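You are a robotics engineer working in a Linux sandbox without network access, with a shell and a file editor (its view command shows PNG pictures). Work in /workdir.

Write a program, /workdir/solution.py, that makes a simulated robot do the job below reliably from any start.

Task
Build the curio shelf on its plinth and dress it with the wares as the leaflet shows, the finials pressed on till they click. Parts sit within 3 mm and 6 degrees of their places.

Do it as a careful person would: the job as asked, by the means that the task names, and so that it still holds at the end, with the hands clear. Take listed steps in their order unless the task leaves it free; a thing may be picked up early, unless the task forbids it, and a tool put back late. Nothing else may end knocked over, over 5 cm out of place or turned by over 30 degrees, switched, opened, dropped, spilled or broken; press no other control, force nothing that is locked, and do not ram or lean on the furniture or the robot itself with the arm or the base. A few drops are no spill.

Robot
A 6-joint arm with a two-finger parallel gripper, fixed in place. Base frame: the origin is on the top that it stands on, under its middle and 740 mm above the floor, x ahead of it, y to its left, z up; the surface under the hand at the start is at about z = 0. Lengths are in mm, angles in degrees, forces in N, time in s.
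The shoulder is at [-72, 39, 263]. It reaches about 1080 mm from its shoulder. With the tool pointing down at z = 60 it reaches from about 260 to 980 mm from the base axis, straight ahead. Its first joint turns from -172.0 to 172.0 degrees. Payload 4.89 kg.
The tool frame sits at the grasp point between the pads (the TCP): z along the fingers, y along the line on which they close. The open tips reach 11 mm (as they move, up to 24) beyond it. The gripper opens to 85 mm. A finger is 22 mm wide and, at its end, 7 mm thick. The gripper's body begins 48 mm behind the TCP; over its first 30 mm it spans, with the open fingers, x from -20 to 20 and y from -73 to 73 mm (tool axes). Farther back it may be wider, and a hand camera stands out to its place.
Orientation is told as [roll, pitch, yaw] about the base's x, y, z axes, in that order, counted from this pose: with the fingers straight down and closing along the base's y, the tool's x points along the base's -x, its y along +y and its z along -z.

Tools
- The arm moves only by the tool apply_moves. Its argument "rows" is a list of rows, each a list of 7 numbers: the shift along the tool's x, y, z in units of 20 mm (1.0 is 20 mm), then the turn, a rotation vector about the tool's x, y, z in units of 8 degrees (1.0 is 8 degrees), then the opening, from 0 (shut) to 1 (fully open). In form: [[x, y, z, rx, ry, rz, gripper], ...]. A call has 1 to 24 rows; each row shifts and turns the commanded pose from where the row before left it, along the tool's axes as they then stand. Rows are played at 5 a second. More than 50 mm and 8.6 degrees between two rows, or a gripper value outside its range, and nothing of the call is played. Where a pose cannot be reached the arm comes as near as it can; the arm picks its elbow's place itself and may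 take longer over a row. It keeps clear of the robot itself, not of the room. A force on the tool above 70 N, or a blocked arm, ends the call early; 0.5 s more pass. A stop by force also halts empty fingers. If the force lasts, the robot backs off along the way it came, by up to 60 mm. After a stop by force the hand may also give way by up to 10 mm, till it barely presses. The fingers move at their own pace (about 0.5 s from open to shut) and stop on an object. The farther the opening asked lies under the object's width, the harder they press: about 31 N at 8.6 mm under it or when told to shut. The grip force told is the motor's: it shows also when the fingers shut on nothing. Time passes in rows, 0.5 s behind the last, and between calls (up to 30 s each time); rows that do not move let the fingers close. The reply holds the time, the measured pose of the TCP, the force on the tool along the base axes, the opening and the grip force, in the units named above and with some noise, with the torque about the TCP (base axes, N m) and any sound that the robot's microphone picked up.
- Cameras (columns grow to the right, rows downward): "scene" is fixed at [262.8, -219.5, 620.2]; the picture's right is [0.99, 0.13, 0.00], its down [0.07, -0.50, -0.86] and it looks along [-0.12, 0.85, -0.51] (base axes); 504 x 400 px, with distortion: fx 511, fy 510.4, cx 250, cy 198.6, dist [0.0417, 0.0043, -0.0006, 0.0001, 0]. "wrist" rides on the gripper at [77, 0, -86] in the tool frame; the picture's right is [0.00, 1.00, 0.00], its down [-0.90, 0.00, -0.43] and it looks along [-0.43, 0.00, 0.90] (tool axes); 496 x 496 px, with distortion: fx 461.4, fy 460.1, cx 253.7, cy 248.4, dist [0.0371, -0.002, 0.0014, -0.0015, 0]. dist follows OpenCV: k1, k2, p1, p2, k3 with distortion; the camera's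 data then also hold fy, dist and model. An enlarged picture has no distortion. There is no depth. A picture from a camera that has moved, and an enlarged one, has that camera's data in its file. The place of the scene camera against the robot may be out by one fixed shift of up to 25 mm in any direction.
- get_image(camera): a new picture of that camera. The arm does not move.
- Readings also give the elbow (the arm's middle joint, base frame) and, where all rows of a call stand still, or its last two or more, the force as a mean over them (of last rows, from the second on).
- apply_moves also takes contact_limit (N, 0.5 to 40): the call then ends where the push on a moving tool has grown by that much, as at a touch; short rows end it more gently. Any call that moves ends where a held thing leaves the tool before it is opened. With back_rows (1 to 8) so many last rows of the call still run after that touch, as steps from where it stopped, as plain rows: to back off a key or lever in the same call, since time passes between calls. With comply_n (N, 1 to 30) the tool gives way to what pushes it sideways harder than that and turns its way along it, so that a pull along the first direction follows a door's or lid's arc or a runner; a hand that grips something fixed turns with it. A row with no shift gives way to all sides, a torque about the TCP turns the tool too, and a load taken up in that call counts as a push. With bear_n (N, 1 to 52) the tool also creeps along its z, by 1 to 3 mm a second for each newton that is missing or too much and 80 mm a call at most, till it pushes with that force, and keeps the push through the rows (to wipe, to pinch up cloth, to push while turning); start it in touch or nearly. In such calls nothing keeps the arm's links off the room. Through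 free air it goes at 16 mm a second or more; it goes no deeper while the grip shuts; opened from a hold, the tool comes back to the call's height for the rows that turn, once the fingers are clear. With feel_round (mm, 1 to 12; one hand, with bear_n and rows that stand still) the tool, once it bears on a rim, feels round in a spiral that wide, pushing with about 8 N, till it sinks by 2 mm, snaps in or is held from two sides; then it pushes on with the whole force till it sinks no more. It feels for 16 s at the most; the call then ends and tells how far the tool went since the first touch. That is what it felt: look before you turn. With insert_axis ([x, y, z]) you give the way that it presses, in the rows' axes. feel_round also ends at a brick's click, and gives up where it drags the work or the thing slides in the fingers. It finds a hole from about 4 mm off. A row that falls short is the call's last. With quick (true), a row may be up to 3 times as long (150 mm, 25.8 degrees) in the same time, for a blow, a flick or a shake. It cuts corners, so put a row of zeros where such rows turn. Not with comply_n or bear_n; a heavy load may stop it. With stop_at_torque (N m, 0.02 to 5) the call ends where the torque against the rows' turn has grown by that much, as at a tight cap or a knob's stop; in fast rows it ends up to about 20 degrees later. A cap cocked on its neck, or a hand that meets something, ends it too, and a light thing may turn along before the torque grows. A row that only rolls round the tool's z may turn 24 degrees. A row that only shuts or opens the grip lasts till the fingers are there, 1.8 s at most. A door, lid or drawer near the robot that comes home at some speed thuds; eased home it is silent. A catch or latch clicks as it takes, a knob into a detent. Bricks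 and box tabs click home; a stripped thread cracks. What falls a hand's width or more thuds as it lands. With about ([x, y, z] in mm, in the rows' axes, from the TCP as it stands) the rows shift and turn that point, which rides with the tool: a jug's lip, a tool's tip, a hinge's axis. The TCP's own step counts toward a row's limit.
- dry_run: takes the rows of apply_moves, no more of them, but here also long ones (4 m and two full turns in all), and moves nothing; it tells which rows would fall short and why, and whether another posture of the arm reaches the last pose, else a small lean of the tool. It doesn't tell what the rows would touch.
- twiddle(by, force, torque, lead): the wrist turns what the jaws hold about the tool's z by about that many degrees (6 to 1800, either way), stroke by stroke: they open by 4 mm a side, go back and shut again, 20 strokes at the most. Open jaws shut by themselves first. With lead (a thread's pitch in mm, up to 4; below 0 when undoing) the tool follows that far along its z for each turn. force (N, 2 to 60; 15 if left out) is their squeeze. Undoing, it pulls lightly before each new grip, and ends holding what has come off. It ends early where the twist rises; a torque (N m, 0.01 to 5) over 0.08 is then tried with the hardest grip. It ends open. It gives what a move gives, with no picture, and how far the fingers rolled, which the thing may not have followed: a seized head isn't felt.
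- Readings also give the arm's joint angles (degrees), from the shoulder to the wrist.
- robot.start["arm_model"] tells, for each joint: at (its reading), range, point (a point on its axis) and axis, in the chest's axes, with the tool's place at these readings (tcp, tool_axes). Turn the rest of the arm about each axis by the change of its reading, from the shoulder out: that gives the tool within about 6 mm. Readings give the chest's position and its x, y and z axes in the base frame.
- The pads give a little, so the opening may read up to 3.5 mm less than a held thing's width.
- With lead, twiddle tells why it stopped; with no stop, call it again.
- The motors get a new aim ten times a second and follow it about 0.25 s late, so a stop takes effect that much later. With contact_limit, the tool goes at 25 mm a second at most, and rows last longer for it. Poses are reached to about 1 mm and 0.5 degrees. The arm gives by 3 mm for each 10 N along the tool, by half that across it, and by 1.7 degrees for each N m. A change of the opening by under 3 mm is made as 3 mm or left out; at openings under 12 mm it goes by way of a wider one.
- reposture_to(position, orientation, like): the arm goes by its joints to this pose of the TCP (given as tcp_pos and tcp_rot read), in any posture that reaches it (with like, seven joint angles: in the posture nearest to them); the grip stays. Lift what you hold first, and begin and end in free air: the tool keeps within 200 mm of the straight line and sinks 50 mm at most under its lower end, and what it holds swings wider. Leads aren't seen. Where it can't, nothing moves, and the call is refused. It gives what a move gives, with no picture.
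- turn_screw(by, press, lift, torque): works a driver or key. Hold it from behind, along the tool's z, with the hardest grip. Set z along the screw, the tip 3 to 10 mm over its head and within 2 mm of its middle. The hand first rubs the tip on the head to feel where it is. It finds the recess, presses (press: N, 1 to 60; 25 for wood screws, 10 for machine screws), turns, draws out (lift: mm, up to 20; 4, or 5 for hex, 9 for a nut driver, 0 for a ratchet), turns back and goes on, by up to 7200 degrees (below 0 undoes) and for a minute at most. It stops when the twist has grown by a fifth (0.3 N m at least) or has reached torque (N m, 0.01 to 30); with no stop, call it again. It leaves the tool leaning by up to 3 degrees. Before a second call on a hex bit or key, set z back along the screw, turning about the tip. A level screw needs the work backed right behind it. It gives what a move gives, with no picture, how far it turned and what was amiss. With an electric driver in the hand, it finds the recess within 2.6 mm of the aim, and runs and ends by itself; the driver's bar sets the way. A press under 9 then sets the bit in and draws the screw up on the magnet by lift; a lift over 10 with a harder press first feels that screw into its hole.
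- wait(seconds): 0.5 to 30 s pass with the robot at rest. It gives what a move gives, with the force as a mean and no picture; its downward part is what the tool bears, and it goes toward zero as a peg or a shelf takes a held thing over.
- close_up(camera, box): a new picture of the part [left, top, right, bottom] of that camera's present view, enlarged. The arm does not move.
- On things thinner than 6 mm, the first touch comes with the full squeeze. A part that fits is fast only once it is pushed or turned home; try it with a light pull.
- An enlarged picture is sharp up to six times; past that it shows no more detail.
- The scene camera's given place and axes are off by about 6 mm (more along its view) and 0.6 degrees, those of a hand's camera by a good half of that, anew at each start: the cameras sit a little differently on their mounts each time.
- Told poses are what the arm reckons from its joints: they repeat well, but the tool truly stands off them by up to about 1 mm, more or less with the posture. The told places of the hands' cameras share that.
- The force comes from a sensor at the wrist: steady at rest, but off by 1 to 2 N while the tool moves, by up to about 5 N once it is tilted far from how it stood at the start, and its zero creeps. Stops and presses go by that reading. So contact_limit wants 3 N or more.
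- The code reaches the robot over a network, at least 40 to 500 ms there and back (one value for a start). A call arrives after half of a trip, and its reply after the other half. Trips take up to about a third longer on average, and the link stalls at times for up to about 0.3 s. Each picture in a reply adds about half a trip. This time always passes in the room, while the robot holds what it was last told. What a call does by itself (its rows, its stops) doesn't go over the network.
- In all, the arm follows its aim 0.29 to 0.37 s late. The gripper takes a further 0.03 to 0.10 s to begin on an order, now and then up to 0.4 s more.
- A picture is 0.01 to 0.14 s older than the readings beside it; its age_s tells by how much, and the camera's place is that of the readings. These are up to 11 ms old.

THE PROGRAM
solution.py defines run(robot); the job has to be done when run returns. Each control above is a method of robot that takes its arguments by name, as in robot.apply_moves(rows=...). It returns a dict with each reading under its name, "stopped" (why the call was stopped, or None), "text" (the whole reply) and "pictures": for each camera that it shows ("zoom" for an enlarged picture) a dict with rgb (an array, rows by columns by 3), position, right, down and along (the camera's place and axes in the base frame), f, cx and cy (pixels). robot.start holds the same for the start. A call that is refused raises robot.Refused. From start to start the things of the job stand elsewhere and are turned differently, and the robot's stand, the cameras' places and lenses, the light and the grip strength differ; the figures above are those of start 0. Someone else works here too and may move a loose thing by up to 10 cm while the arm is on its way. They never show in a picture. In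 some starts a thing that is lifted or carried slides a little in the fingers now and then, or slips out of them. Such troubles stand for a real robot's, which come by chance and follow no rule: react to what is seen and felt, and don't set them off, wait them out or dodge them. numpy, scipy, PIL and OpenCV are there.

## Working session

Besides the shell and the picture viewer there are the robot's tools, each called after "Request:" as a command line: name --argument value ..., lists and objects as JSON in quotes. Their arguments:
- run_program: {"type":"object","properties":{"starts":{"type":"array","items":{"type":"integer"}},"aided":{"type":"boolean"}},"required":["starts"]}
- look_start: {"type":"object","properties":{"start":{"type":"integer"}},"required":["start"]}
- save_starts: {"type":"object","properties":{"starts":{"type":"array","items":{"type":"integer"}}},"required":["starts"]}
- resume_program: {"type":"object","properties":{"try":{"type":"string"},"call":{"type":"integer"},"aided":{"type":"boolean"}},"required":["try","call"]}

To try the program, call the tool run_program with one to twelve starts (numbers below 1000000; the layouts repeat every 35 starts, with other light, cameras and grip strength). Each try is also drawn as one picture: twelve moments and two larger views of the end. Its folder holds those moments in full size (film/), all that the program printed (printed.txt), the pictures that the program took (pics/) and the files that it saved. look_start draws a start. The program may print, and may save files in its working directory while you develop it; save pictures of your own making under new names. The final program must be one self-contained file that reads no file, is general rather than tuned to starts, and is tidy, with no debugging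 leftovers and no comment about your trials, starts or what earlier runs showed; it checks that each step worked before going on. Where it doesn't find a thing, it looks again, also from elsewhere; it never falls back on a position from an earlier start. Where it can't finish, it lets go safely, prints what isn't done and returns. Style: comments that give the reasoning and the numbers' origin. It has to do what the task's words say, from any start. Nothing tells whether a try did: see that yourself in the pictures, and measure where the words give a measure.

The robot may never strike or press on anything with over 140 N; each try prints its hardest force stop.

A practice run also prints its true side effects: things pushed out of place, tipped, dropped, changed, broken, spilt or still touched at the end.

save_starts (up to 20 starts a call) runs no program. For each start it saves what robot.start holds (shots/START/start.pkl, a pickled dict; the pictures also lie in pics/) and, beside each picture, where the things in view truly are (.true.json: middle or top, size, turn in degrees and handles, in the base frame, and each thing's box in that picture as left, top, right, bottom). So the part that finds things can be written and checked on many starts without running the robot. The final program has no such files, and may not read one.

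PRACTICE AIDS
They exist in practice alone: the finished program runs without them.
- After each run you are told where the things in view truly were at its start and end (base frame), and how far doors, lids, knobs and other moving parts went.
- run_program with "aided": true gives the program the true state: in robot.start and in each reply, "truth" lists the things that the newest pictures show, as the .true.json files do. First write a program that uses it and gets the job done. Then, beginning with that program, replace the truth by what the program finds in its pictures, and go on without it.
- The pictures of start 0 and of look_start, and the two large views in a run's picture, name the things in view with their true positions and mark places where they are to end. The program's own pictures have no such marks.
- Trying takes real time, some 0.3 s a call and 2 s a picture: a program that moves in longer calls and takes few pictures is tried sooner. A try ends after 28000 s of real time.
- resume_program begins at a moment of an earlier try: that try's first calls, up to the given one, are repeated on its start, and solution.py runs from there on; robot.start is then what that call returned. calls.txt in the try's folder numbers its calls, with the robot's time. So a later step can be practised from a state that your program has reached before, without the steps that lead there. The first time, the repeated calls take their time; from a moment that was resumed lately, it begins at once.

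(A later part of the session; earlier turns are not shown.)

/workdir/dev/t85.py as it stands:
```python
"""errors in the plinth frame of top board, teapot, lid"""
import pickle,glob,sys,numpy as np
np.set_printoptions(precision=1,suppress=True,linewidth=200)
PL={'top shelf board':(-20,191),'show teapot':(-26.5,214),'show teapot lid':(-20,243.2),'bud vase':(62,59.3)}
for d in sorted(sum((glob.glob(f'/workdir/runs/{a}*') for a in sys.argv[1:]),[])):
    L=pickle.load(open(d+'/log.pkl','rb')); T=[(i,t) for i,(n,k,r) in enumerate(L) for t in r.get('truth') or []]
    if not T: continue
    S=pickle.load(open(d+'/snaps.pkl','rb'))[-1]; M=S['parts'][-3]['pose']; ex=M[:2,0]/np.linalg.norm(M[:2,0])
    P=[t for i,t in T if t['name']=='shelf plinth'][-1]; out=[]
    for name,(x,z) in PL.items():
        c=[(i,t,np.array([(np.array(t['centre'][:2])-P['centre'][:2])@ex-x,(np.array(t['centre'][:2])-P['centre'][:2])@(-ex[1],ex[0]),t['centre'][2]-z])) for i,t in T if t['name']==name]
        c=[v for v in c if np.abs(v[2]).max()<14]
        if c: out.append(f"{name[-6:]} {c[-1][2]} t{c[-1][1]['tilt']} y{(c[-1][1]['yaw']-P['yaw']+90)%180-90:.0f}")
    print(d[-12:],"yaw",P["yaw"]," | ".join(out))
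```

```bash
cd /workdir/dev; python3 ok3.py 060; python3 t85.py 060; python3 t91.py 060 | tail -20; wc -l *.py | tail -1; wc -l a_shapes.py b_vision.py c_arm.py d_world.py e_job.py
```

```text
060_start149 worst 1.0 brass finial@-110 MISSING; brass finial@70 MISSING
060_start150 worst 1.8 brass finial@-110 MISSING; brass finial@70 MISSING
060_start151 worst 1.7 brass finial@-110 MISSING; brass finial@70 MISSING
060_start152 worst 3.6 show cup@88 [ 2.3  1.1 -0.3] tilt 0 yaw 0 (call 1727/1728); show teapot@-26.5 [ 2.6 -2.4 10. ] tilt 175 yaw 0.0 (call 1716/1728); show teapot lid@-20 MISSING
060_start153 worst 1.6 brass finial@-110 MISSING; brass finial@70 MISSING
060_start154 worst 1.9 brass finial@-110 MISSING; brass finial@70 MISSING
060_start155 worst 1.6 brass finial@-110 MISSING; brass finial@70 MISSING
060_start156 worst 2.8 show cup@-60 [-1.   2.6 -0.3] tilt 0 yaw 0 (call 976/977); brass finial@-110 MISSING; brass finial@70 MISSING
060_start157 worst 1.5 brass finial@-110 MISSING; brass finial@70 MISSING
060_start158 worst 2.1 brass finial@-110 MISSING; brass finial@70 MISSING
060_start159 worst 2.1 brass finial@-110 MISSING; brass finial@70 MISSING
060_start160 worst 1.0 show teapot lid@-20 MISSING; brass finial@-110 MISSING; brass finial@70 MISSING
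060_start149 yaw -100.0  board [-0.2 -0.5  0. ] t0 y0 | teapot [0.  0.4 0. ] t0 y-1 | ot lid [ 0.8 -0.3 -0.2] t0 y-46 | d vase [-0.2  0.7 -0.3] t0 y88
060_start150 yaw 101.0  board [-0.6 -1.2  0. ] t0 y0 | teapot [ 0.8 -1.2  0. ] t0 y0 | ot lid [ 0.4 -1.3 -0.2] t0 y-59 | d vase [ 1.2  0.1 -0.3] t0 y-74
060_start151 yaw -90.0  board [0.  0.2 0. ] t0 y0 | teapot [-0.5  0.2  0. ] t0 y0 | ot lid [ 1.   0.2 -0.2] t0 y27 | d vase [-0.  -0.5 -0.3] t0 y65
060_start152 yaw -96.0  board [0.9 0.1 0. ] t0 y0 | teapot [ 2.6 -2.4 10. ] t175 y0 | d vase [-0.7  0.2 -0.3] t0 y-77
060_start153 yaw -88.0  board [0.  0.8 0. ] t0 y1 | teapot [-0.5  0.1  0. ] t0 y0 | ot lid [-1.  -0.2 -0.2] t0 y6 | d vase [ 0.  -0.4 -0.3] t0 y18
060_start154 yaw 8.0  board [-0.4 -1.1  0. ] t0 y0 | teapot [ 0.2 -0.3  0. ] t0 y0 | ot lid [-0.4 -1.1 -0.2] t0 y12 | d vase [ 0.5 -0.9 -0.3] t0 y-37
060_start155 yaw -50.0  board [-1.2 -0.7  0. ] t0 y0 | teapot [-0.5  0.2  0. ] t0 y-1 | ot lid [-0.6  0.1 -0.2] t0 y-63 | d vase [-0.9  0.3 -0.3] t0 y-79
060_start156 yaw -90.0  board [0.  0.2 0. ] t0 y1 | teapot [-0.5  0.3  0. ] t0 y1 | ot lid [ 0.   0.2 -0.2] t0 y-85 | d vase [ 1.  -0.6 -0.3] t0 y12
060_start157 yaw -92.0  board [-0.   0.5  0. ] t0 y0 | teapot [-0.5  0.3  0. ] t0 y0 | ot lid [-0.   1.5 -0.2] t0 y57 | d vase [ 1.  -0.4 -0.3] t0 y-62
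060_start158 yaw -1.0  board [-1.   0.6  0. ] t0 y-1 | teapot [-0.5  1.4  0. ] t0 y-1 | ot lid [-1.  -0.4 -0.2] t0 y-10 | d vase [ 0.   0.3 -0.3] t0 y-29
060_start159 yaw 46.0  board [-0.5 -0.6  0. ] t0 y0 | teapot [ 0.3 -0.5  0. ] t0 y-1 | ot lid [ 0.2 -1.3 -0.2] t0 y-60 | d vase [ 0.9  0.3 -0.3] t0 y-70
060_start160 yaw 36.0  board [-0.8  0.1  0. ] t0 y-1 | teapot [-0.1  0.6  0. ] t0 y0 | d vase [ 0.2  1.  -0.3] t0 y-44
red cup 12 mean [0.19 0.09 0.12 0.81 2.76 0.28 0.06] sd [0.56 0.72 0.76 0.13 0.64 0.86 0.99] corr 0.04 slope [0.05 0.08]
vase 12 mean [ 0.83  0.17 -0.11  0.75  3.24  0.32 -0.16] sd [0.4  0.63 0.53 0.23 0.31 0.65 0.59] corr -0.18 slope [-0.28  0.41]
white cup 12 mean [0.76 0.03 0.16 0.86 2.73 0.01 0.01] sd [0.69 0.29 0.74 0.32 0.91 0.29 0.81] corr 0.39 slope [ 0.16 -0.09]
blue cup 12 mean [ 1.06  0.22 -0.12  0.79  3.11  0.17  0.03] sd [0.48 0.81 0.47 0.01 0.87 0.78 0.58] corr -0.24 slope [-0.41  0.65]
teapot 11 mean [ 0.84 -0.18  0.04  0.93  2.79 -0.27  0.07] sd [0.89 0.63 0.57 0.18 0.69 0.57 0.61] corr -0.07 slope [-0.05 -0.14]
lid 10 mean [ 0.57  0.77 -0.24  0.77  2.63  0.66 -0.2 ] sd [0.35 0.59 0.45 0.29 0.5  0.69 0.49] corr 0.26 slope [0.43 0.52]
[[ 0.63  0.81 -0.77  0.69  2.36  0.79 -0.91]
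 [-0.13  0.04 -0.33  0.67  2.02 -0.03 -0.26]
 [ 0.66  1.07  0.09  0.69  2.94  1.67 -0.34]
 [ 0.54 -0.04 -0.4   0.67  2.37 -0.25 -0.29]
 [ 0.36  1.05 -0.14  0.42  2.74  0.93 -0.04]
 [ 1.18  0.45 -0.38  0.66  2.14  0.09 -0.1 ]
 [ 0.74  0.69 -0.14  0.68  2.82  0.67 -0.2 ]
 [ 0.24  1.58  0.56  0.68  2.45  0.88  1.03]
 [ 0.98  1.81  0.25  1.54  2.58  1.88 -0.18]
 [ 0.45  0.22 -1.08  1.    3.88 -0.07 -0.75]]
  6172 total
   385 a_shapes.py
   588 b_vision.py
   275 c_arm.py
   563 d_world.py
   827 e_job.py
  2638 total
```

```bash
cd /workdir/dev; ls ../runs | tail -14; cat tr.sh; grep -n "gap\|TROUBLE\|==" ../runs/060_start160/trace.txt | tail -50
```

```text
059_start147
059_start148
060_start149
060_start150
060_start151
060_start152
060_start153
060_start154
060_start155
060_start156
060_start157
060_start158
060_start159
060_start160
#!/bin/bash
# tr.sh run [n]
tail -n ${2:-30} $(ls -d /workdir/runs/$1* | tail -1)/trace.txt | cut -c1-220
248:[417]  gap 58.00 58 [-0.48 -0.12  0.64]
267:[443] == blue cup put_home [224.01 409.    -0.12] [326.77 675.57 138.79] [-0. 90.  4.] [ 0. 90. 12.]
271:[450]  gap 47.50 48 [-0.46 -0.05  2.06]
290:[471] == top board put_home [151.87 687.96  -0.87] [239.12 612.32 181.34] [ 0. 90. 30.] [-0. 90. 26.]
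294:[478]  gap 58.00 58 [-0.09  0.15  0.83]
313:[506] == left finial put_aside [352.6  518.76   7.43] [310.73 439.06   7.5 ] [ 0. 90. 51.] [ 0. 90. 46.]
317:[513]  gap 14.80 15 [0.28 0.3  0.78]
326:[525] == left finial put_aside [310.99 444.22   7.45] [299.23 439.06   0.  ] [-23. 130.  57.] [44. 82.  8.]
330:[532]  gap 14.80 15 [ 0.51 -1.16  0.07]
339:[545] == left finial put_home [299.53 438.89  -0.04] [165.56 560.62 192.04] [-0. 90.  5.] [ 0. 90. 20.]
343:[552]  gap 14.80 15 [0.12 0.05 0.68]
364:[592] == right finial put_aside [493.77 714.65   7.35] [541.42 561.99   0.  ] [ 0. 45. 90.] [-44.  99.   9.]
368:[600]  gap 14.80 15 [ 0.98  1.06 -1.21]
371:[602] TROUBLE the right finial slipped out of the fingers 
400:[627] == right finial put_aside [493.3  713.81   7.5 ] [541.42 561.99   0.  ] [  5.  54. -99.] [-46.  59. 154.]
404:[635]  gap 14.80 15 [ 0.6   0.81 -0.6 ]
413:[649] == right finial put_home [540.45 562.21  -0.03] [312.29 664.87 191.09] [ -0.  90. -21.] [ 0. 90. 13.]
417:[656]  gap 14.80 15 [0.02 0.27 0.23]
437:[707] == teapot put_home [431.23 832.74  -0.24] [239.91 613.17 188.96] [ 0. 90. 15.] [   0.   90. -154.]
441:[714]  gap 62.30 63 [-0.14 -0.11  1.5 ]
458:[736] == lid put_home [371.13 588.19   0.01] [239.29 613.14 229.42] [ -0.  90. -40.] [-0. 90. -4.]
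462:[743]  gap 13.00 10 [ 0.1  -0.17  0.28]
463:[744] TROUBLE the fingers didn't close on the lid as they should 
466:[748] == lid put_home [370.79 587.85   0.4 ] [239.29 613.14 229.42] [ -0.  90. -80.] [ 0. 90. -4.]
470:[755]  gap 13.00 10 [-0.22 -0.06  0.68]
471:[756] TROUBLE the fingers didn't close on the lid as they should 
474:[760] == lid put_home [370.94 587.81   0.67] [239.29 613.14 229.42] [  -0.   90. -120.] [ 0. 90. -4.]
478:[767]  gap 13.00 10 [-0.12  0.35  0.04]
479:[768] TROUBLE the fingers didn't close on the lid as they should 
482:[772] == lid put_home [370.94 588.12   0.78] [239.29 613.14 229.42] [-11.  85. -22.] [-12.  89.  -5.]
486:[779]  gap 13.00 10 [ 0.17  0.37 -0.07]
487:[780] TROUBLE the fingers didn't close on the lid as they should 
490:[784] == lid put_home [370.78 588.09   0.48] [239.29 613.14 229.42] [ -5.  79. -64.] [-12.  89.  -5.]
494:[791]  gap 13.00 10 [ 0.18  0.6  -0.04]
495:[792] TROUBLE the fingers didn't close on the lid as they should 
498:[796] == lid put_home [370.95 588.23   0.42] [239.29 613.14 229.42] [   3.   78. -105.] [-12.  89.  -5.]
502:[803]  gap 13.00 10 [0.03 0.83 0.22]
503:[804] TROUBLE the fingers didn't close on the lid as they should 
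506:[808] == lid put_home [370.41 587.6    0.46] [239.29 613.14 229.42] [10. 83. 36.] [12. 91. -4.]
510:[815]  gap 13.00 10 [0.1  0.66 0.15]
511:[816] TROUBLE the fingers didn't close on the lid as they should 
514:[820] == lid put_home [370.3  587.64   1.02] [239.29 613.14 229.42] [-11.  86. 158.] [12. 91. -4.]
518:[828]  gap 13.00 10 [-0.03  0.69 -0.08]
519:[829] TROUBLE the fingers didn't close on the lid as they should 
522:[834] == lid put_home [370.27 587.63   1.19] [239.29 613.14 229.42] [  10.   83. -144.] [-12.  89.  -5.]
526:[841]  gap 13.00 10 [ 0.28  0.62 -0.48]
527:[842] TROUBLE the fingers didn't close on the lid as they should 
530:[846] == lid put_home [370.2  587.93   0.71] [239.29 613.14 229.42] [-17.  73. -44.] [-24.  88.  -5.]
534:[853]  gap 13.00 10 [ 0.36  0.75 -1.64]
535:[854] TROUBLE the fingers didn't close on the lid as they should 
```

```bash
cd /workdir/dev; cat a_shapes.py
```

```text
"""Builds the curio shelf on its plinth and dresses it, in the order of the leaflet.

The hand camera finds every part by fitting a model of its edges to pictures: on the table, in
the fingers and in its place. Lengths are in mm, angles in degrees, forces in N.
"""
import contextlib
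import copy
import functools
import itertools
from collections import namedtuple

import cv2
import numpy as np
from numpy.linalg import inv as inverse
from scipy.linalg import eigh
from scipy.ndimage import distance_transform_edt
from scipy.spatial import ConvexHull
from scipy.spatial.distance import cdist
from scipy.spatial.transform import Rotation

# ------------------------------------------------------------------------------------------------
# Poses (4 x 4 matrices)
# ------------------------------------------------------------------------------------------------

X, Y, Z = np.eye(3)


def unit(v):
    return v / np.maximum(np.linalg.norm(v, axis=-1, keepdims=True), 1e-9)


def cross(u, v):
    """As np.cross for two single vectors, and many times as fast."""
    return np.array([u[1] * v[2] - u[2] * v[1], u[2] * v[0] - u[0] * v[2],
                     u[0] * v[1] - u[1] * v[0]])


def pose(position=(0, 0, 0), axes=np.eye(3)):
    T = np.eye(4)
    T[:3, :3], T[:3, 3] = axes, position
    return T


def shift(x, y, z):
    return pose((x, y, z))


def turn(axis, degrees=1.0):
    """A turn about the origin by the rotation vector axis * degrees."""
    return pose(axes=cv2.Rodrigues(np.radians(np.asarray(axis, float) * degrees))[0])


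def carry(T, points):
    return np.asarray(points, float) @ T[:3, :3].T + T[:3, 3]


def turn_vector(T):
    return Rotation.from_matrix(T[:3, :3]).as_rotvec(degrees=True)


def nudged(T, change):
    """T shifted by change[:3] and turned by change[3:], both along its own axes."""
    return T @ shift(*change[:3]) @ turn(change[3:])


def difference(A, B):
    """The change with which nudged(A, change) is B."""
    D = inverse(A) @ B
    return np.r_[D[:3, 3], turn_vector(D)]


def heading(v):
    return np.degrees(np.arctan2(v[1], v[0]))


def flat(T, z=0.0):
    """T set level, at height z."""
    return shift(T[0, 3], T[1, 3], z) @ turn(Z, heading(T[:3, 0]))


def angle_between(u, v):
    return np.degrees(np.arccos(np.clip(unit(u) @ unit(v), -1, 1)))


def apart(A, B):
    return np.linalg.norm(A[:3, 3] - B[:3, 3])


def plan_distance(a, b):
    """How far two points lie apart, seen from above."""
    return np.hypot(*(a - b)[:2])


def inside(outline, point):
    """How far a point lies within an outline, seen from above."""
    return cv2.pointPolygonTest(outline.astype(np.float32), np.asarray(point)[:2].tolist(), True)


# ------------------------------------------------------------------------------------------------
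# Shapes of the parts (sizes measured in close pictures of the kit)
# ------------------------------------------------------------------------------------------------

SMOOTH, CREASE, RIM = 0, 1, 2       # an edge shows only in outline / always / as the rim of a hole


def block(xs, ys, zs):
    return np.array(list(itertools.product(xs, ys, zs)), float)


def ring(radius, z, count=32):
    a = np.arange(count) * 2 * np.pi / count
    return np.column_stack([radius * np.cos(a), radius * np.sin(a), np.full(count, float(z))])


def turned(*profile):
    """A convex solid of revolution about z, from (radius, z) pairs."""
    return np.vstack([ring(r, z) for r, z in profile])


def tube(*stations):
    """A chain of convex pieces along (x, z, radius) stations in the plane y = 0."""
    S = np.array(stations, float)
    along = unit(np.gradient(S[:, :2], axis=0))
    rings = [np.array([x, 0, z]) + ring(r, 0, 12)[:, :2] @ np.array([[-dz, 0, dx], [0, 1, 0]])
             for (x, z, r), (dx, dz) in zip(S, along)]
    return [np.vstack(pair) for pair in zip(rings, rings[1:])]


def surface_points(solid, spacing):
    """Points all over a convex solid's faces, about spacing mm apart."""
    points = [solid]
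    for a, b, c in solid[ConvexHull(solid).simplices]:
        count = int(max(map(np.linalg.norm, (b - a, c - a, c - b))) * 1.5 / spacing) + 2
        s, t = np.mgrid[0:1:count * 1j, 0:1:count * 1j].reshape(2, -1, 1)
        points.append((a + s * (b - a) + t * (c - a))[(s + t)[:, 0] < 1.001])
    points = np.vstack(points)
    return points[np.unique((points / spacing).round(), axis=0, return_index=True)[1]]


class Shape:
    """A union of convex solids, with the rims of its holes given as (polygon, face normal).

    It keeps points along all edges, about 3 mm apart, which are what is fitted to pictures.
    """

    def __init__(self, colour, solids, rims=()):
        self.colour, self.solids, self.rims = colour, solids, list(rims)
        self.round = all(np.allclose(s.mean(0)[:2], 0) and len(s) % 32 == 0 for s in solids)
        hulls = [ConvexHull(s) for s in solids]
        self.planes = [np.unique(h.equations.round(5), axis=0) for h in hulls]
        self.corners = np.vstack(solids)
        self.low, self.high = self.corners.min(0), self.corners.max(0)
        self.middle = (self.low + self.high) / 2
        self.radius = np.linalg.norm(self.corners - self.middle, axis=1).max()

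        rows = []
        for index, hull in enumerate(hulls):
            own = np.vstack([self._edge_points(*edge) for edge in self._hull_edges(hull)])
            others = self.planes[:index] + self.planes[index + 1:]
            rows.append(own[self.depth(own[:, :3], others) < -0.05])    # seams are no edges
        for polygon, normal in self.rims:
            for a, b in zip(polygon, np.roll(polygon, -1, axis=0)):
                away = unit((a + b) / 2 - polygon.mean(0))
                rows.append(self._edge_points(a, b, normal, normal, away, RIM))
        rows = np.vstack(rows)
        self.point, self.step, self.face1, self.face2, self.inward = np.split(rows[:, :15], 5, 1)
        self.kind = rows[:, 15].astype(int)

        # Points well inside, for colour checks.
        inside = np.random.default_rng(0).uniform(self.low, self.high, (4000, 3))
        self.core = inside[self.depth(inside) > 1.5][:150]

    def skin(self):
        return np.vstack([surface_points(solid, 8) for solid in self.solids])

    @staticmethod
    def _hull_edges(hull):
        for i, (corners, neighbours) in enumerate(zip(hull.simplices, hull.neighbors)):
            for opposite, j in enumerate(neighbours):
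                n1, n2 = hull.equations[i, :3], hull.equations[j, :3]
                if i < j and n1 @ n2 < 0.9999:
                    a, b = hull.points[np.delete(corners, opposite)]
                    # Faces under 55 degrees apart (chamfers) are shaded too much alike to show.
                    yield a, b, n1, n2, -unit(n1 + n2), CREASE if n1 @ n2 < 0.57 else SMOOTH

    @staticmethod
    def _edge_points(a, b, face1, face2, inward, kind):
        count = max(1, round(np.linalg.norm(b - a) / 3))
        points = a + (np.arange(count)[:, None] + 0.5) / count * (b - a)
        rest = np.r_[(b - a) / count, face1, face2, inward, kind]
        return np.column_stack([points, np.tile(rest, (count, 1))])

    def depth(self, points, planes=None):
        """How far points lie inside the shape; negative outside."""
        depth = np.full(len(points), -np.inf)
        for p in self.planes if planes is None else planes:
            depth = np.maximum(depth, -(p[:, :3] @ points.T + p[:, 3:]).max(0))
        return depth

    def edges_towards(self, eye):
        """Indices of the edge points that show from the eye, and a flag for each on the outline."""
        to_eye = unit(eye - self.point)
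        facing1, facing2 = (to_eye * self.face1).sum(1), (to_eye * self.face2).sum(1)
        outline = (facing1 > 0) != (facing2 > 0)
        inner = (self.kind != SMOOTH) & (np.minimum(facing1, facing2) > 0.04)
        index = np.flatnonzero(outline | inner)
        return index[~self.hides(self.point[index], eye, -0.2)], outline

    def hides(self, points, eye, grow):
        """Which points the shape, grown by so many mm, hides from the eye."""
        hidden = np.zeros(len(points), bool)
        rays = eye - points
        t = np.clip(((self.middle - points) * rays).sum(1) / (rays ** 2).sum(1), 0, 1)
        near = np.linalg.norm(points + t[:, None] * rays - self.middle, axis=1) < self.radius + 5
        if near.any():
            for p in self.planes:
                height = points[near] @ p[:, :3].T + p[:, 3] - grow
                rate = rays[near] @ p[:, :3].T
                t = -height / np.where(np.abs(rate) < 1e-9, 1e-9, rate)
                enters = np.where(rate < -1e-9, t, 0).max(1)
                leaves = np.where(rate >= -1e-9, t, 1).min(1)
                hidden[near] |= np.maximum(enters, 0) < np.minimum(leaves, 1)
        return hidden


def joined(pieces):
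    """One wooden shape from (shape, pose) pairs."""
    return Shape("wood", [carry(T, solid) for shape, T in pieces for solid in shape.solids],
                 [(carry(T, rim), T[:3, :3] @ normal)
                  for shape, T in pieces for rim, normal in shape.rims])


def slot(x, z, normal=Z):
    """The rim of an 8.8 x 28.8 mm slot: 0.4 mm of play round a tenon."""
    corners = [(-4.4, -14.4), (4.4, -14.4), (4.4, 14.4), (-4.4, 14.4)]
    return np.array([(x + dx, y, z) for dx, y in corners]), normal


def recess(x, z, radius):
    return ring(radius, z) + x * X, Z


def upright(height, windows, radius):
    """Origin in the middle of the lower shoulder; a chamfered 9 mm tenon at either end."""
    def tenon(shoulder, way):
        return np.vstack([block((-4, 4), (-14, 14), (shoulder, shoulder + 7.5 * way)),
                          block((-2.5, 2.5), (-12.5, 12.5), (shoulder + 9 * way,))])
    rims = [(ring(radius, 0)[:, [2, 0, 1]] + (5 * side, 0, z), side * X)
            for z in windows for side in (-1, 1)]
    body = block((-5, 5), (-29, 29), (0, height))
    return Shape("wood", [body, tenon(0, -1), tenon(height, 1)], rims)


def board(length, slots, recess_x, recess_radius=17, extras=()):
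    """Origin in the middle of the underside."""
    rims = [slot(x, 10) for x in slots] + [slot(x, 0, -Z) for x in slots]
    body = block((-length / 2, length / 2), (-29, 29), (0, 10))
    return Shape("wood", [body, *extras], rims + [recess(recess_x, 10, recess_radius)])


def cup(colour):
    bowl = turned((12.3, 0), (17.3, 4.2), (20.6, 9), (22.1, 15), (22.5, 24))
    lip = turned((22.5, 23.5), (24, 25.8), (23.6, 27.3), (22.5, 28))
    return Shape(colour, [bowl, lip], [(ring(20.8, 28), Z), (ring(12.3, 0), -Z)])


PIN_X = 90              # the top board's pins for the finials
PIN_HEIGHT = 8
RECESS_DEPTH = 2.5
LID_SEAT = 40.5         # the lid's foot above the teapot's
PLINTH = Shape("wood", [block((-145, 145), (-42, 42), (1.3, 22))],
               [slot(x, 22) for x in (-120, 0, 120)] + [recess(x, 22, 17) for x in (-60, 62)])
NAME_PLATE = block(np.arange(-18, 19, 4), (-42,), (8, 11, 14))      # on the front, at -y
SHORT, MEDIUM = upright(40, [20], 12), upright(60, [30], 18.5)
TALL, TALLEST = upright(90, [25, 65], 16), upright(110, [30.7, 79.3], 16.2)
LONG_BOARD = board(180, (-72, -44, 48, 72), 4)
SHORT_BOARD = board(130, (-49, -21, 47), 15)
TOP_BOARD = board(224, (-72, 72), 0, 22.5, [solid * (side, 1, 1) for side in (-1, 1) for solid in (
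    np.vstack([block((102.5, 112), (-29, 29), (10,)), block((109, 112), (-29, 29), (18,))]),
    turned((3, 10), (3, 9 + PIN_HEIGHT), (2, 10 + PIN_HEIGHT)) + PIN_X * X)])
RED_CUP, WHITE_CUP, BLUE_CUP = cup("red"), cup("white"), cup("blue")
VASE = Shape("celadon", [
    turned((13.9, 0), (22, 30.2), (24.1, 48.3), (19.3, 61.2), (8.7, 68.4)),
    turned((8.7, 66), (8.9, 76.4)), turned((8.9, 76.4), (12, 80.2), (10.7, 81.5))],
    [(ring(8.9, 68.4), Z), (ring(10.7, 81.5), Z)])
TEAPOT = Shape("wood", [
    turned((19.8, 0), (26.3, 6), (30.7, 15), (31.9, 23), (30.7, 32), (27, 41), (21.6, 46.5)),
    *tube((-26.6, 38.7, 5.5), (-36, 43, 4.8), (-43.7, 41.3, 4.3), (-47.7, 33.6, 4),
          (-46.6, 24.2, 3.9), (-40.6, 16.5, 4), (-30.2, 13.1, 5.2)),
    *tube((26.4, 26.8, 13.7), (27.9, 33.3, 11.5), (31.7, 41.4, 7), (35.6, 47.5, 3.6))],
    [(ring(15, 46.5), Z), (ring(17.7, 48.6), Z)])
LID = Shape("wood", [
    turned((13.6, 0), (13.6, 6.2)), turned((17, 6.2), (17.5, 7.5), (17, 9.2), (10, 13.2), (3, 15)),
    turned((2.7, 15), (4.7, 19.2), (4.9, 22.2), (3.6, 25.7), (1.5, 27.4))])
FINIAL = Shape("brass", [
    turned((7.5, 0), (7.5, 9), (4.8, 11.7)),
    turned((4.8, 11.7), (7.3, 15.8), (7.5, 18), (4.1, 22), (1, 23))],
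    [(ring(3.2, 0), -Z)])
LEAFLET = Shape("print", [np.vstack([block((-210, 210), (0, 183), (0,)),      # it leans back
                                     block((-210, 210), (143,), (270,))])])
LEAFLET_FOOT = Shape("print", [block((-210, 210), (0, 40), (0, 4))])

# The rack holds the uprights 32 mm apart, in this order, with their shoulders 18 mm up.
RACK_ORDER = (TALLEST, TALL, MEDIUM, SHORT, MEDIUM, SHORT)
RACK_PLACES = [shift(32 * i - 80, 0, 18) for i in range(6)]
RACK = Shape("pine", [block((-96, 96), (-33, 33), (0, 18))])
FULL_RACK = joined(list(zip(RACK_ORDER, RACK_PLACES)))

BOARDS = (LONG_BOARD, SHORT_BOARD, TOP_BOARD)
UPRIGHTS = (SHORT, MEDIUM, TALL, TALLEST)
CUPS = (RED_CUP, WHITE_CUP, BLUE_CUP)
WARES = (*CUPS, VASE, TEAPOT, LID)


def lowest(shape, T):
    return carry(T, shape.corners)[:, 2].min()


def resting(shape, axis, degrees):
    """The pose of a shape that lies on the table over the origin, tipped over so far."""
    T = turn(axis, degrees) @ shift(*-shape.middle)
    return shift(0, 0, -lowest(shape, T)) @ T


def tilts(shape):
    """The tilt at which a fallen part comes to lie, and one from which it rolls upright by itself.

    Both follow from its outline and its middle of weight.
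    """
    return ((90, 0) if shape in (*UPRIGHTS, FINIAL) else (79, 0) if shape is VASE
            else (128, 45) if shape is LID else (180, 96) if shape in CUPS else (180, 76))


def levelled(shape, T):
    """T set quite level, and down on the table, if it is so within the errors of measuring."""
    axis = max(T[:3, :3].T[2 if shape.round else 0:], key=lambda v: abs(v[2]))
    axis, middle = axis * np.sign(axis[2]), pose(carry(T, shape.middle))
    if angle_between(axis, Z) < np.degrees((3 if shape in CUPS else 1.5) / shape.radius):
        T = middle @ turn(unit(cross(axis, Z)), angle_between(axis, Z)) @ inverse(middle) @ T
    height = lowest(shape, T)
    return shift(0, 0, -height) @ T if height < 2 else T


def usual_rest(shape):
    """How a part is laid out with the kit."""
    return resting(shape, Y, 90) if shape is FINIAL else np.eye(4)


def tilt_of(shape, T):
    """The axis, in the shape's frame, about which it is tipped over at pose T, and the angle."""
    axis = cross(T[2, :3], Z)
    if not shape.round or np.linalg.norm(axis) < 0.05:
        axis = Y if axis[1] >= 0 else -Y
    return unit(axis), angle_between(T[2, :3], Z)


def right_way_up(shape, T):
    """An upright is the same either way up: the end that lies higher counts as its top."""
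    middle = pose(shape.middle)
    return T @ middle @ turn(Y, 180) @ inverse(middle) if shape in UPRIGHTS and T[2, 2] < 0 else T


def is_upright(T):
    return T[2, 2] > 0.95


def is_spun(shape, T):
    """Whether the shape at pose T looks the same however it is turned about the vertical."""
    return shape.round and abs(T[2, 2]) > 0.95


def like_poses(shape, T):
    """The poses in which the shape looks just as it does at T."""
    step = 20 if shape.round else 180 if shape in UPRIGHTS or shape is TOP_BOARD else 360
    return [T @ turn(Z, yaw) for yaw in range(0, 360, step)]


def nearest_like(shape, T, near):
    """Of the poses in which the shape looks as it does at T, the one turned least from near."""
    if shape.round:
        axis = unit(cross(near[:3, 2], T[:3, 2]))
        return pose(T[:3, 3], (turn(axis, angle_between(near[:3, 2], T[:3, 2])) @ near)[:3, :3])
    return min(like_poses(shape, T), key=lambda U: np.linalg.norm(difference(near, U)[3:]))
```

```bash
cd /workdir/dev; sed -n 1,430p e_job.py
```

```text
# ------------------------------------------------------------------------------------------------
# Ways to hold the parts
# ------------------------------------------------------------------------------------------------

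# hold: the hand's pose in the part's frame; width: of the part between the pads; gap: of the open
# fingers; cost: what is given away next to a plain grip from above, counted in degrees of lean.
Grip = namedtuple("Grip", "cost width gap hold")

FINGER_ROOM = 16        # the fingers open this much wider than the part, half of it in tight spots
LEANS = (0, 12, -12, 24, -24, 36, -36, 45, -45, 52, -52)


def pinches(shape, T):
    """Where a part at pose T can be pinched: where it is widest, above its middle of weight.

    Each is a cost, a point and the line between the pads (in the part's frame), the part's width
    there, and how far up the pads the point should lie.
    """
    if shape in BOARDS:
        end = shape.high[0] - 13
        return [(0.7 * abs(x), (x, 0, 5), Y, 58, 8) for x in (0, 20, -20, 40, -40, end, -end)]
    if shape in UPRIGHTS:
        top = shape.high[2] - 22
        # One that has fallen may also be taken farther down, or by its faces.
        return [(0, (0, 0, top), Y, 58, 19)] + ([] if T[2, 2] > 0.995 else (
            [(15, (0, 0, z), Y, 58, 19) for z in (top + 10, shape.middle[2], 13)]
            + [(15, (0, y, top + 3), X, 10, 8) for y in (-19, 0, 19)]))
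    if shape is TEAPOT:
        return [(0.3 * abs(a), (0, 0, 24), carry(turn(Z, a), Y), 63, 17)
                for a in (0, 18, -18, 35, -35)]
    standing, fallen = (((25.8, 48, 19), (19, 46.5, 19)) if shape in CUPS else
                        ((47.5, 47, 18),) * 2 if shape is VASE else
                        ((21.3, 10, 6), (7.5, 35, 8)) if shape is LID else ((12, 15, 8), (17, 15, 8)))
    height, width, inset = standing if is_upright(T) else fallen
    if is_spun(shape, T):
        return [(0, height * Z, across, width, inset) for across in ring(1, 0, 18)[:9]]
    level = unit(cross(T[2, :3], Z))
    found = [(0, height * Z, level, width, inset)]
    if shape is FINIAL:     # also end to end, or askew: the pads then turn it their way
        found += [(cost, shape.middle, carry(turn(T[2, :3], a), level), width, 6)
                  for cost, a, width in ((20, 90, 23), (40, 28, 15), (40, -28, 15))]
    return found


def squared(shape, T, tool):
    """The pose of a part at T once the pads have shut on it."""
    if shape is not FINIAL or is_upright(T):
        return T
    middle, askew = pose(carry(T, shape.middle)), heading(T[:3, 2]) - heading(tool[:3, 1])
    return middle @ turn(Z, 45 - (askew + 45) % 90) @ inverse(middle) @ T


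def grips(shape, T):
    """The grips from above on a part at pose T."""
    # The fingertips keep 1.5 mm above the table, or above the lid's dome.
    floor = max(0, lowest(shape, T)) + (13.5 if shape is LID and is_upright(T) else 1.5)
    # A flat part that leans has no table right under it; to lay it down takes a shallower grip.
    depths = (1,) if shape.round or np.abs(T[2, :3]).max() > 0.9998 else (1, 0.4, 0.1)
    # A ware that has fallen may lie close to something; it can be taken off the pads' middle too.
    asides = (0, 7, -7) if shape.round and abs(T[2, 2] - usual_rest(shape)[2, 2]) > 0.02 else (0,)
    for pinch, depth, off in itertools.product(pinches(shape, T), depths, asides):
        cost, point, across, width, inset = pinch
        cost += 20 * (1 - depth) + 3 * abs(off)
        point, across, inset = carry(T, point), T[:3, :3] @ across, depth * inset
        for side, lean in itertools.product((1, -1), LEANS if abs(across[2]) < 0.72 else ()):
            x = unit(cross(side * across, -Z))
            steepest = pose(point, np.column_stack([x, side * across, cross(x, side * across)]))
            # Where that is too low, the point is taken nearer to the pad's lowest corner.
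            sin, cos = np.sin(np.radians(lean)), np.cos(np.radians(lean))
            share = min(1, (point[2] - floor) / (inset * cos + 11 * abs(sin)))
            aside = np.clip(11 * (1 - share) * np.sign(lean) + off, -11, 11)
            tool = steepest @ turn(Y, lean) @ shift(aside, 0, share * inset - finger_reach(width))
            for extra, gap in ((0, width + FINGER_ROOM), (15, width + FINGER_ROOM // 2)):
                if clearance(hand_skin(round(gap)), [(shape, inverse(tool) @ T)], 1) > 0.5:
                    yield Grip(cost + extra, width, round(gap), inverse(T) @ tool)


def upper_face(T):
    """The normal of that face of a flat part at pose T which looks up most."""
    return max(np.vstack([T[:3, :3].T, -T[:3, :3].T]), key=lambda normal: normal[2])


def fingertips_at(point, yaw, lean):
    """The hand's pose that has the lowest edge of the shut fingers, 22 mm wide, at a point."""
    return hand_pose(point, yaw, lean) @ shift(11 * np.sign(lean), 0, -finger_reach(0))


def touches(shape, T):
    """Poses in which the shut fingertips rest on a flat part at pose T, the plainest first."""
    body = carry(T, shape.solids[0])
    face = body[np.argsort(body @ upper_face(T))[4:]]
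    middle = face.mean(0)
    points = {tuple((0.4 * (a + b) + 0.2 * middle).round(1)) for a in face for b in face}
    tools = [fingertips_at(point, yaw, lean)
             for point in points for yaw in range(0, 360, 30) for lean in LEANS[:9]]
    return sorted(tools, key=lambda U: awkwardness(U) + 0.2 * np.linalg.norm(U[:3, 3] - middle))


def pushes(shape, T, way):
    """Yields poses of the shut fingers behind a part at pose T, each with its gap to the part."""
    skin, middle = carry(T, shape.skin), carry(T, shape.middle)
    behind = middle - way * (((middle - skin) @ way).max() + 8)
    # Low down a push tips nothing over; higher up the fingers can stand over plinth or rack.
    heights = [z for z in (3, 0.45 * skin[:, 2].max(), 26) if 3 <= z < skin[:, 2].max() - 3]
    tools = [fingertips_at((*behind[:2], z), heading(way) + yaw, lean)
             for z in heights for yaw in range(0, 360, 45) for lean in LEANS[:9]]
    for tool in sorted(tools, key=lambda U: awkwardness(U) + U[2, 3]):
        for back in range(0, 40, 4):
            U = shift(*-back * way) @ tool
            coming_down = np.vstack([carry(raised(U, h), hand_skin(0)) for h in (0, 12, 24)])
            if clearance(coming_down, [(shape, T)], 6) > 4:
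                yield U, back + 8
                break


def lean_of(tool):
    return np.degrees(np.arccos(max(-1, min(-tool[2, 2], 1))))


def awkwardness(tool):
    """Least roll at the wrist keeps the camera on the robot's side, and the moves short."""
    return lean_of(tool) / 2 + 3 * abs(posture(tool)[5])


def drawn_back(tool, shape, T):
    """The pose from which to go for a grip: the fingertips 25 mm clear of the part, 55 at least."""
    top = -carry(inverse(tool) @ T, shape.corners)[:, 2].min()
    return tool @ shift(0, 0, -np.clip(top + 45, 55, 85))


def entry_depth(shape):
    """How far above its seat a part first meets what guides it in."""
    return (9 if shape in BOARDS + UPRIGHTS else PIN_HEIGHT if shape is FINIAL
            else 8.5 if shape is LID else RECESS_DEPTH)


# ------------------------------------------------------------------------------------------------
# The job
# ------------------------------------------------------------------------------------------------

ATTEMPTS = 10           # for each part, the moves that only turn it or put it aside included


class Job(Bench):
    """Plans, takes and places the parts, one after another."""

    def __init__(self, arm):
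        super().__init__(arm)
        self.taken = None   # the grip last taken
        self.tried = []     # the hand's poses in the grips taken so far on the present part
        self.shoved = []    # and for each push or draw: its kind, where the part lay, and which way
        self.sway = np.eye(4)   # how far the joints' play has let the top board stray

    # ---- Planning

    def grip_room(self, part, grip, T):
        """The least room for the hand at a grip on the part at pose T, and going in and out."""
        tool = T @ grip.hold
        shut = carry(tool, hand_skin(round(grip.width)))
        if min(shut[:, 2].min(), carry(tool, hand_skin(grip.gap))[:, 2].min()) < 0.5:
            return -np.inf
        poses = [tool, *line(tool, drawn_back(tool, part.shape, T), 25), raised(tool, 30)]
        slack = min(arm_at(U)[1] for U in poses)
        if slack < 3:
            return -np.inf
        obstacles = self.obstacles(part)
        # Nor may the fingers catch a neighbour as they shut.
        return min(slack - 1, hand_clearance(poses, grip.gap, obstacles),
                   clearance(shut, obstacles, 9) + 1)

    def grip_has_ways(self, part, grip, T):
        """Whether the hand can come and go at a grip on the part at pose T, with and without it."""
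        tool, obstacles = T @ grip.hold, self.obstacles(part)
        load = carry(inverse(grip.hold), part.shape.skin)
        return (self.has_way(raised(tool, 30), grip.width, load, obstacles) and self.has_way(
            drawn_back(tool, part.shape, T), grip.gap, NO_LOAD, obstacles + [(part.shape, T)]))

    def best_move(self, part, start, goals, steepest=55, accept=lambda goal: True):
        """The best grip that takes the part from start to one of the goals, and that goal; or None.

        A start of None stands for the grip in which the part is held now.
        """
        choice = ([self.taken._replace(cost=0, hold=inverse(self.grip))] if start is None
                  else list(grips(part.shape, start)))
        places = [*goals, start]

        @functools.cache
        def drawback(g, p):
            """What a tight or hidden place adds to the cost."""
            room = self.grip_room(part, choice[g], places[p])
            return np.inf if room < 2 else 2 * max(0, 9 - room) + 40 * (
                1 - self.sight(part, places[p], places[p] @ choice[g].hold))

        @functools.cache
        def has_ways(g, p):
            return self.grip_has_ways(part, choice[g], places[p])

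        options = []
        for g, grip in enumerate(choice):
            cost = grip.cost
            if start is not None:
                tool = start @ grip.hold
                tries = sum(np.linalg.norm(difference(T, tool)) < 22 for T in self.tried)
                cost += awkwardness(tool) + 40 * tries if tries < 3 else np.inf
            options += [(cost + awkwardness(goal @ grip.hold), g, p) for p, goal in enumerate(goals)
                        if lean_of(goal @ grip.hold) < steepest]
        best, least_cost = None, np.inf
        for cost, g, p in sorted(options):
            ends = [p] if start is None else [-1, p]
            for end in ends:
                cost += drawback(g, end) if cost < least_cost else 0
            if cost < least_cost and all(has_ways(g, end) for end in ends) and accept(goals[p]):
                best, least_cost = (choice[g], goals[p]), cost
        return best

    def move_home(self, part, start):
        # A finial is pressed on along the fingers, so it has to be stood up first.
        steepest = 30 if part.shape is FINIAL else 55
        return self.best_move(part, start, like_poses(part.shape, self.seat(part)), steepest)

    def parking(self, part, rest):
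        """Lists of poses in which the part could be put down so, the better lists first."""
        if part.shape in UPRIGHTS and is_upright(rest):     # a tenon is too thin to stand on
            return [like_poses(part.shape, part.stand)]
        obstacles = self.obstacles(part)
        return [[T for T in (shift(*spot) @ turn(Z, yaw) @ rest for yaw in range(0, 360, 30))
                 if clearance(carry(T, part.shape.skin), obstacles) > 10]
                for spot in self.free_spots(part)]

    def move_aside(self, part, start, turns=1):
        """A move to a free spot from where the part can go home, or be stood up first; or None."""
        shape = part.shape
        (axis, tilt), (lying, rolling) = tilt_of(shape, start), tilts(shape)
        ways = [np.eye(4)] if turns or tilt > 5 else []
        # The hand can turn a part by about 100 degrees next to the table; it rolls the rest itself.
        if rolling and tilt > 55:
            axes = (ring(1, 0, 9) if is_spun(shape, start)
                    else [axis, -axis] if tilt > 170 else [axis])
            ways += [resting(shape, a, min(tilt, rolling)) for a in axes]
        if turns and tilt > 5:
            ways += [resting(shape, axis, lying)]
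        known = {}

        def leads_on(goal):
            if 5 < tilt_of(shape, goal)[1] < rolling + 1:
                return True
            key = tuple(goal[:3, 3 if is_spun(shape, goal) else slice(None)].round(1).flat)
            if key not in known:
                with self.imagining(self.ahead_of(part)):
                    known[key] = self.move_home(part, goal) or self.move_aside(part, goal, 0)
            return known[key]
        for goals in (goals for rest in ways for goals in self.parking(part, rest)):
            move = self.best_move(part, start, goals, accept=leads_on)
            if move:
                return move
        return None

    @contextlib.contextmanager
    def imagining(self, placed=(), gone=()):
        """Plans as if some parts were in their places already, and others out of the way."""
        before = [(p, p.pose, p.done) for p in (*placed, *gone)]
        for p in placed:
            p.pose, p.done = self.plinth.pose @ p.place, True
        for p in gone:
            p.pose = None
        try:
            yield
        finally:
            for p, T, done in before:
                p.pose, p.done = T, done

    def ahead_of(self, part):
        return [p for p in self.parts[:self.parts.index(part)] if not p.done]

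    def best_room(self, part, T):
        """The most room that any grip has on the part at pose T; 5 mm are as good as more."""
        most = 0
        for grip in grips(part.shape, T):
            room = min(5, self.grip_room(part, grip, T))
            if room > max(most, 2) and self.grip_has_ways(part, grip, T):
                most = room
                if most == 5:
                    break
        return most

    def best_slide(self, part, margin=0):
        """How to draw or push a part to where it can be taken, with a margin round it; or None."""
        shape, obstacles = part.shape, self.obstacles(part)
        if part not in self.loose():
            return None

        def has_room(poses):
            return min(arm_at(T)[1] for T in poses) > 4 and hand_clearance(poses, 0, obstacles) > 3

        def has_path(T, by):
            ends = [raised(U, 30) for U in (T, shift(*by) @ T)]
            return (has_room([T]) and has_room(line(T, shift(*by) @ T, 15) + ends)
                    and all(self.has_way(U, 0, NO_LOAD, obstacles) for U in ends))

        def has_failed(kind, way):
            return any(kind == k and apart(T, part.pose) < 15 and way @ w > 0.8
                       for k, T, w in self.shoved)

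        on_top = [T for T in (touches(shape, part.pose) if shape in BOARDS + UPRIGHTS else ())
                  if has_room([T, raised(T, 30)])
                  and clearance(carry(T, hand_skin(0)), [(shape, part.pose)]) > -1]
        skin = carry(part.pose, shape.skin)
        least = min(clearance(skin, obstacles), 6) - 1
        ways = carry(turn(Z, heading(part.pose[:3, 0])), ring(1, 0, 16))
        for length, way in itertools.product((25, 45, 70, 100, 140, 190), ways):
            by = length * way
            goal = shift(*by) @ part.pose
            if (inside(self.outline, goal[:3, 3]) > 40
                    and (not margin or clearance(skin + by, obstacles) >= margin)
                    and all(clearance(skin + s, obstacles) > least for s in np.linspace(0, by, 20))
                    and self.best_room(part, goal) == 5):
                # Fingertips that are drawn down a slope slip.
                if way @ upper_face(part.pose) < 0.12 and not has_failed(self.draw, way):
                    for T in on_top:
                        if has_path(T, by):
                            return functools.partial(self.draw, part, T, by)
                for T, slack in () if has_failed(self.push, way) else pushes(shape, part.pose, way):
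                    if has_path(T, by + slack * way):
                        return functools.partial(self.push, part, T, by + slack * way, goal)
        return None

    def blockers(self, part):
        """The one or two loose neighbours without which the part could be taken or slid."""
        skin = carry(part.pose, part.shape.skin)
        near = sorted((p for p in self.loose() if p is not part),
                      key=lambda p: cdist(skin, carry(p.pose, p.shape.skin)).min())[:3]
        for gone in itertools.chain(*(itertools.combinations(near, count) for count in (1, 2))):
            with self.imagining(gone=gone):
                freed = self.best_room(part, part.pose) or self.best_slide(part)
            if freed:
                return gone
        return ()

    def next_step(self, part):
        """What is to be done for the part now, as a function to call; or None."""
        if self.ahead_of(part):
            # The outstretched arm lies low, so the shelf may come to cut it off from a far part.
            with self.imagining(self.ahead_of(part)):
                later = self.best_room(part, part.pose)
            if later == 5 or later and later > self.best_room(part, part.pose) - 1:
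                return None
        elif move := self.move_home(part, part.pose):
            return functools.partial(self.bring, part, *move, self.put_home)
        if move := self.move_aside(part, part.pose):
            return functools.partial(self.bring, part, *move, self.put_aside)
        room = self.best_room(part, part.pose)
        if room < 5 or not self.ahead_of(part):
            # Where a grip has room and still leads nowhere, the part has to get out into the open.
            if slide := self.best_slide(part, 0 if room < 5 else 40):
                return slide
        for other in () if room else self.blockers(part):
            if move := self.move_aside(other, other.pose):
                return functools.partial(self.bring, other, *move, self.put_aside)
        return None

    # ---- Keeping track

    def refit(self, part, view, shaded=False):
        """Updates the pose of a part at rest from a picture; False if it isn't there."""
        T, shape = part.pose, part.shape
        found = track(view, shape, T, lambda slide: on_level(
            T, 0.7, 0.3, 1.5 * slide, np.degrees(1.5 * slide / shape.radius)), self.things(part))
        dbg(' refit',part.name,difference(T,found.pose),*found[1:])
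        if merit(found) > GOOD_MERIT:
            part.pose = nearest_like(shape, found.pose, T)
        # In the hand's shade a poor fit means little.
        return merit(found) > (0.1 if shaded else part.least_merit()) or found.seen < 40

    def confirm(self, part, shaded=False):
        """Takes a new look at the part that the hand is going for: someone may have moved it."""
        if not self.refit(part, self.arm.look(part.shape, part.pose), shaded):
            part.lose()
            raise Trouble(f"the {part.name} isn't where it was")

    def see_held(self, view):
        """Updates how the held part sits in the fingers: it may have sagged or swung."""
        part, pads = self.held, view.tool @ shift(0, 0, 8)
        T, farthest = view.tool @ self.grip, 50 if self.arm.gap < self.taken.width - 6 else 15
        rivals = [raised(pads @ turn(Y, swing) @ inverse(pads) @ T, -sag)
                  for sag in range(0, farthest, 7) for swing in (0, -12, 12) if sag or swing]
        if part.shape in WARES:     # the round rim of its seat looks much like a ware's outline
            rims = (carry(U, rim) for shape, U in self.things(part) for rim, _ in shape.rims)
            view = view.without(r for r in rims if np.linalg.norm(r.mean(0) - T[:3, 3]) < 50)
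        # A round thing's tilt shows so little that a wrong one may fit better than the true one.
        found = track(view, part.shape, T,
                      lambda slide: in_fingers(part.shape, self.grip, 0.8 * slide),
                      self.things(part), rivals, 0.88 if part.shape in BOARDS + UPRIGHTS else 0.6)
        dbg(' held',difference(T,found.pose),*found[1:])
        if found.seen < 15:
            return
        if found.support < (0.6 if part.shape in BOARDS else 0.35):
            raise Trouble(f"the {part.name} doesn't show in the fingers as it should")
        self.grip = inverse(view.tool) @ found.pose

    def see_shelf(self, view):
        """Updates the pose of the plinth, and of all that stands on it, from its woodwork."""
        (wood, shape), T = self.woodwork(), self.plinth.pose
        found = track(view, shape, T, lambda slide: on_level(T, 0.5, 0.05, slide, 0.4 * slide),
                      self.things(*wood))
        dbg(' shelf',difference(T,found.pose),*found[1:])
        if found.seen < 150:        # a board in the hand can hide nearly all of it
            return
        if found.support < 0.55:    # in its place it scores over 0.7
            self.shelf_lost = True
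            raise Trouble("the shelf isn't where it was")
        self.move_shelf(found.pose)

    def seat(self, part, view=None):
        """The pose at which the part belongs, on what bears it as the picture shows that."""
        if view:
            self.see_shelf(view)
        bearers = [p for p in self.parts if p.done and p.place[2, 3] < part.place[2, 3]
                   and p.shape in (*BOARDS, TEAPOT)]
        if part.shape in BOARDS or not bearers:
            return self.plinth.pose @ part.place
        bearer = bearers[-1]
        if view:
            found = fit([view], bearer.shape, bearer.pose, (1, 1, 0.4, 0.1, 0.1, 0.5),
                        self.things(bearer), 2)
            dbg(' bearer',difference(bearer.pose,found.pose),*found[1:])
            bearer.pose = found.pose if merit(found) > GOOD_MERIT else bearer.pose
        T = bearer.pose @ inverse(bearer.place) @ part.place
        if part.shape in WARES:     # the joints' play adds up; a ware's own can make up for some
            plumb = self.plinth.pose @ inverse(self.sway) @ part.place
            play = 1.2 if part.shape is TEAPOT else 0.6     # under half of what its seat leaves it
```

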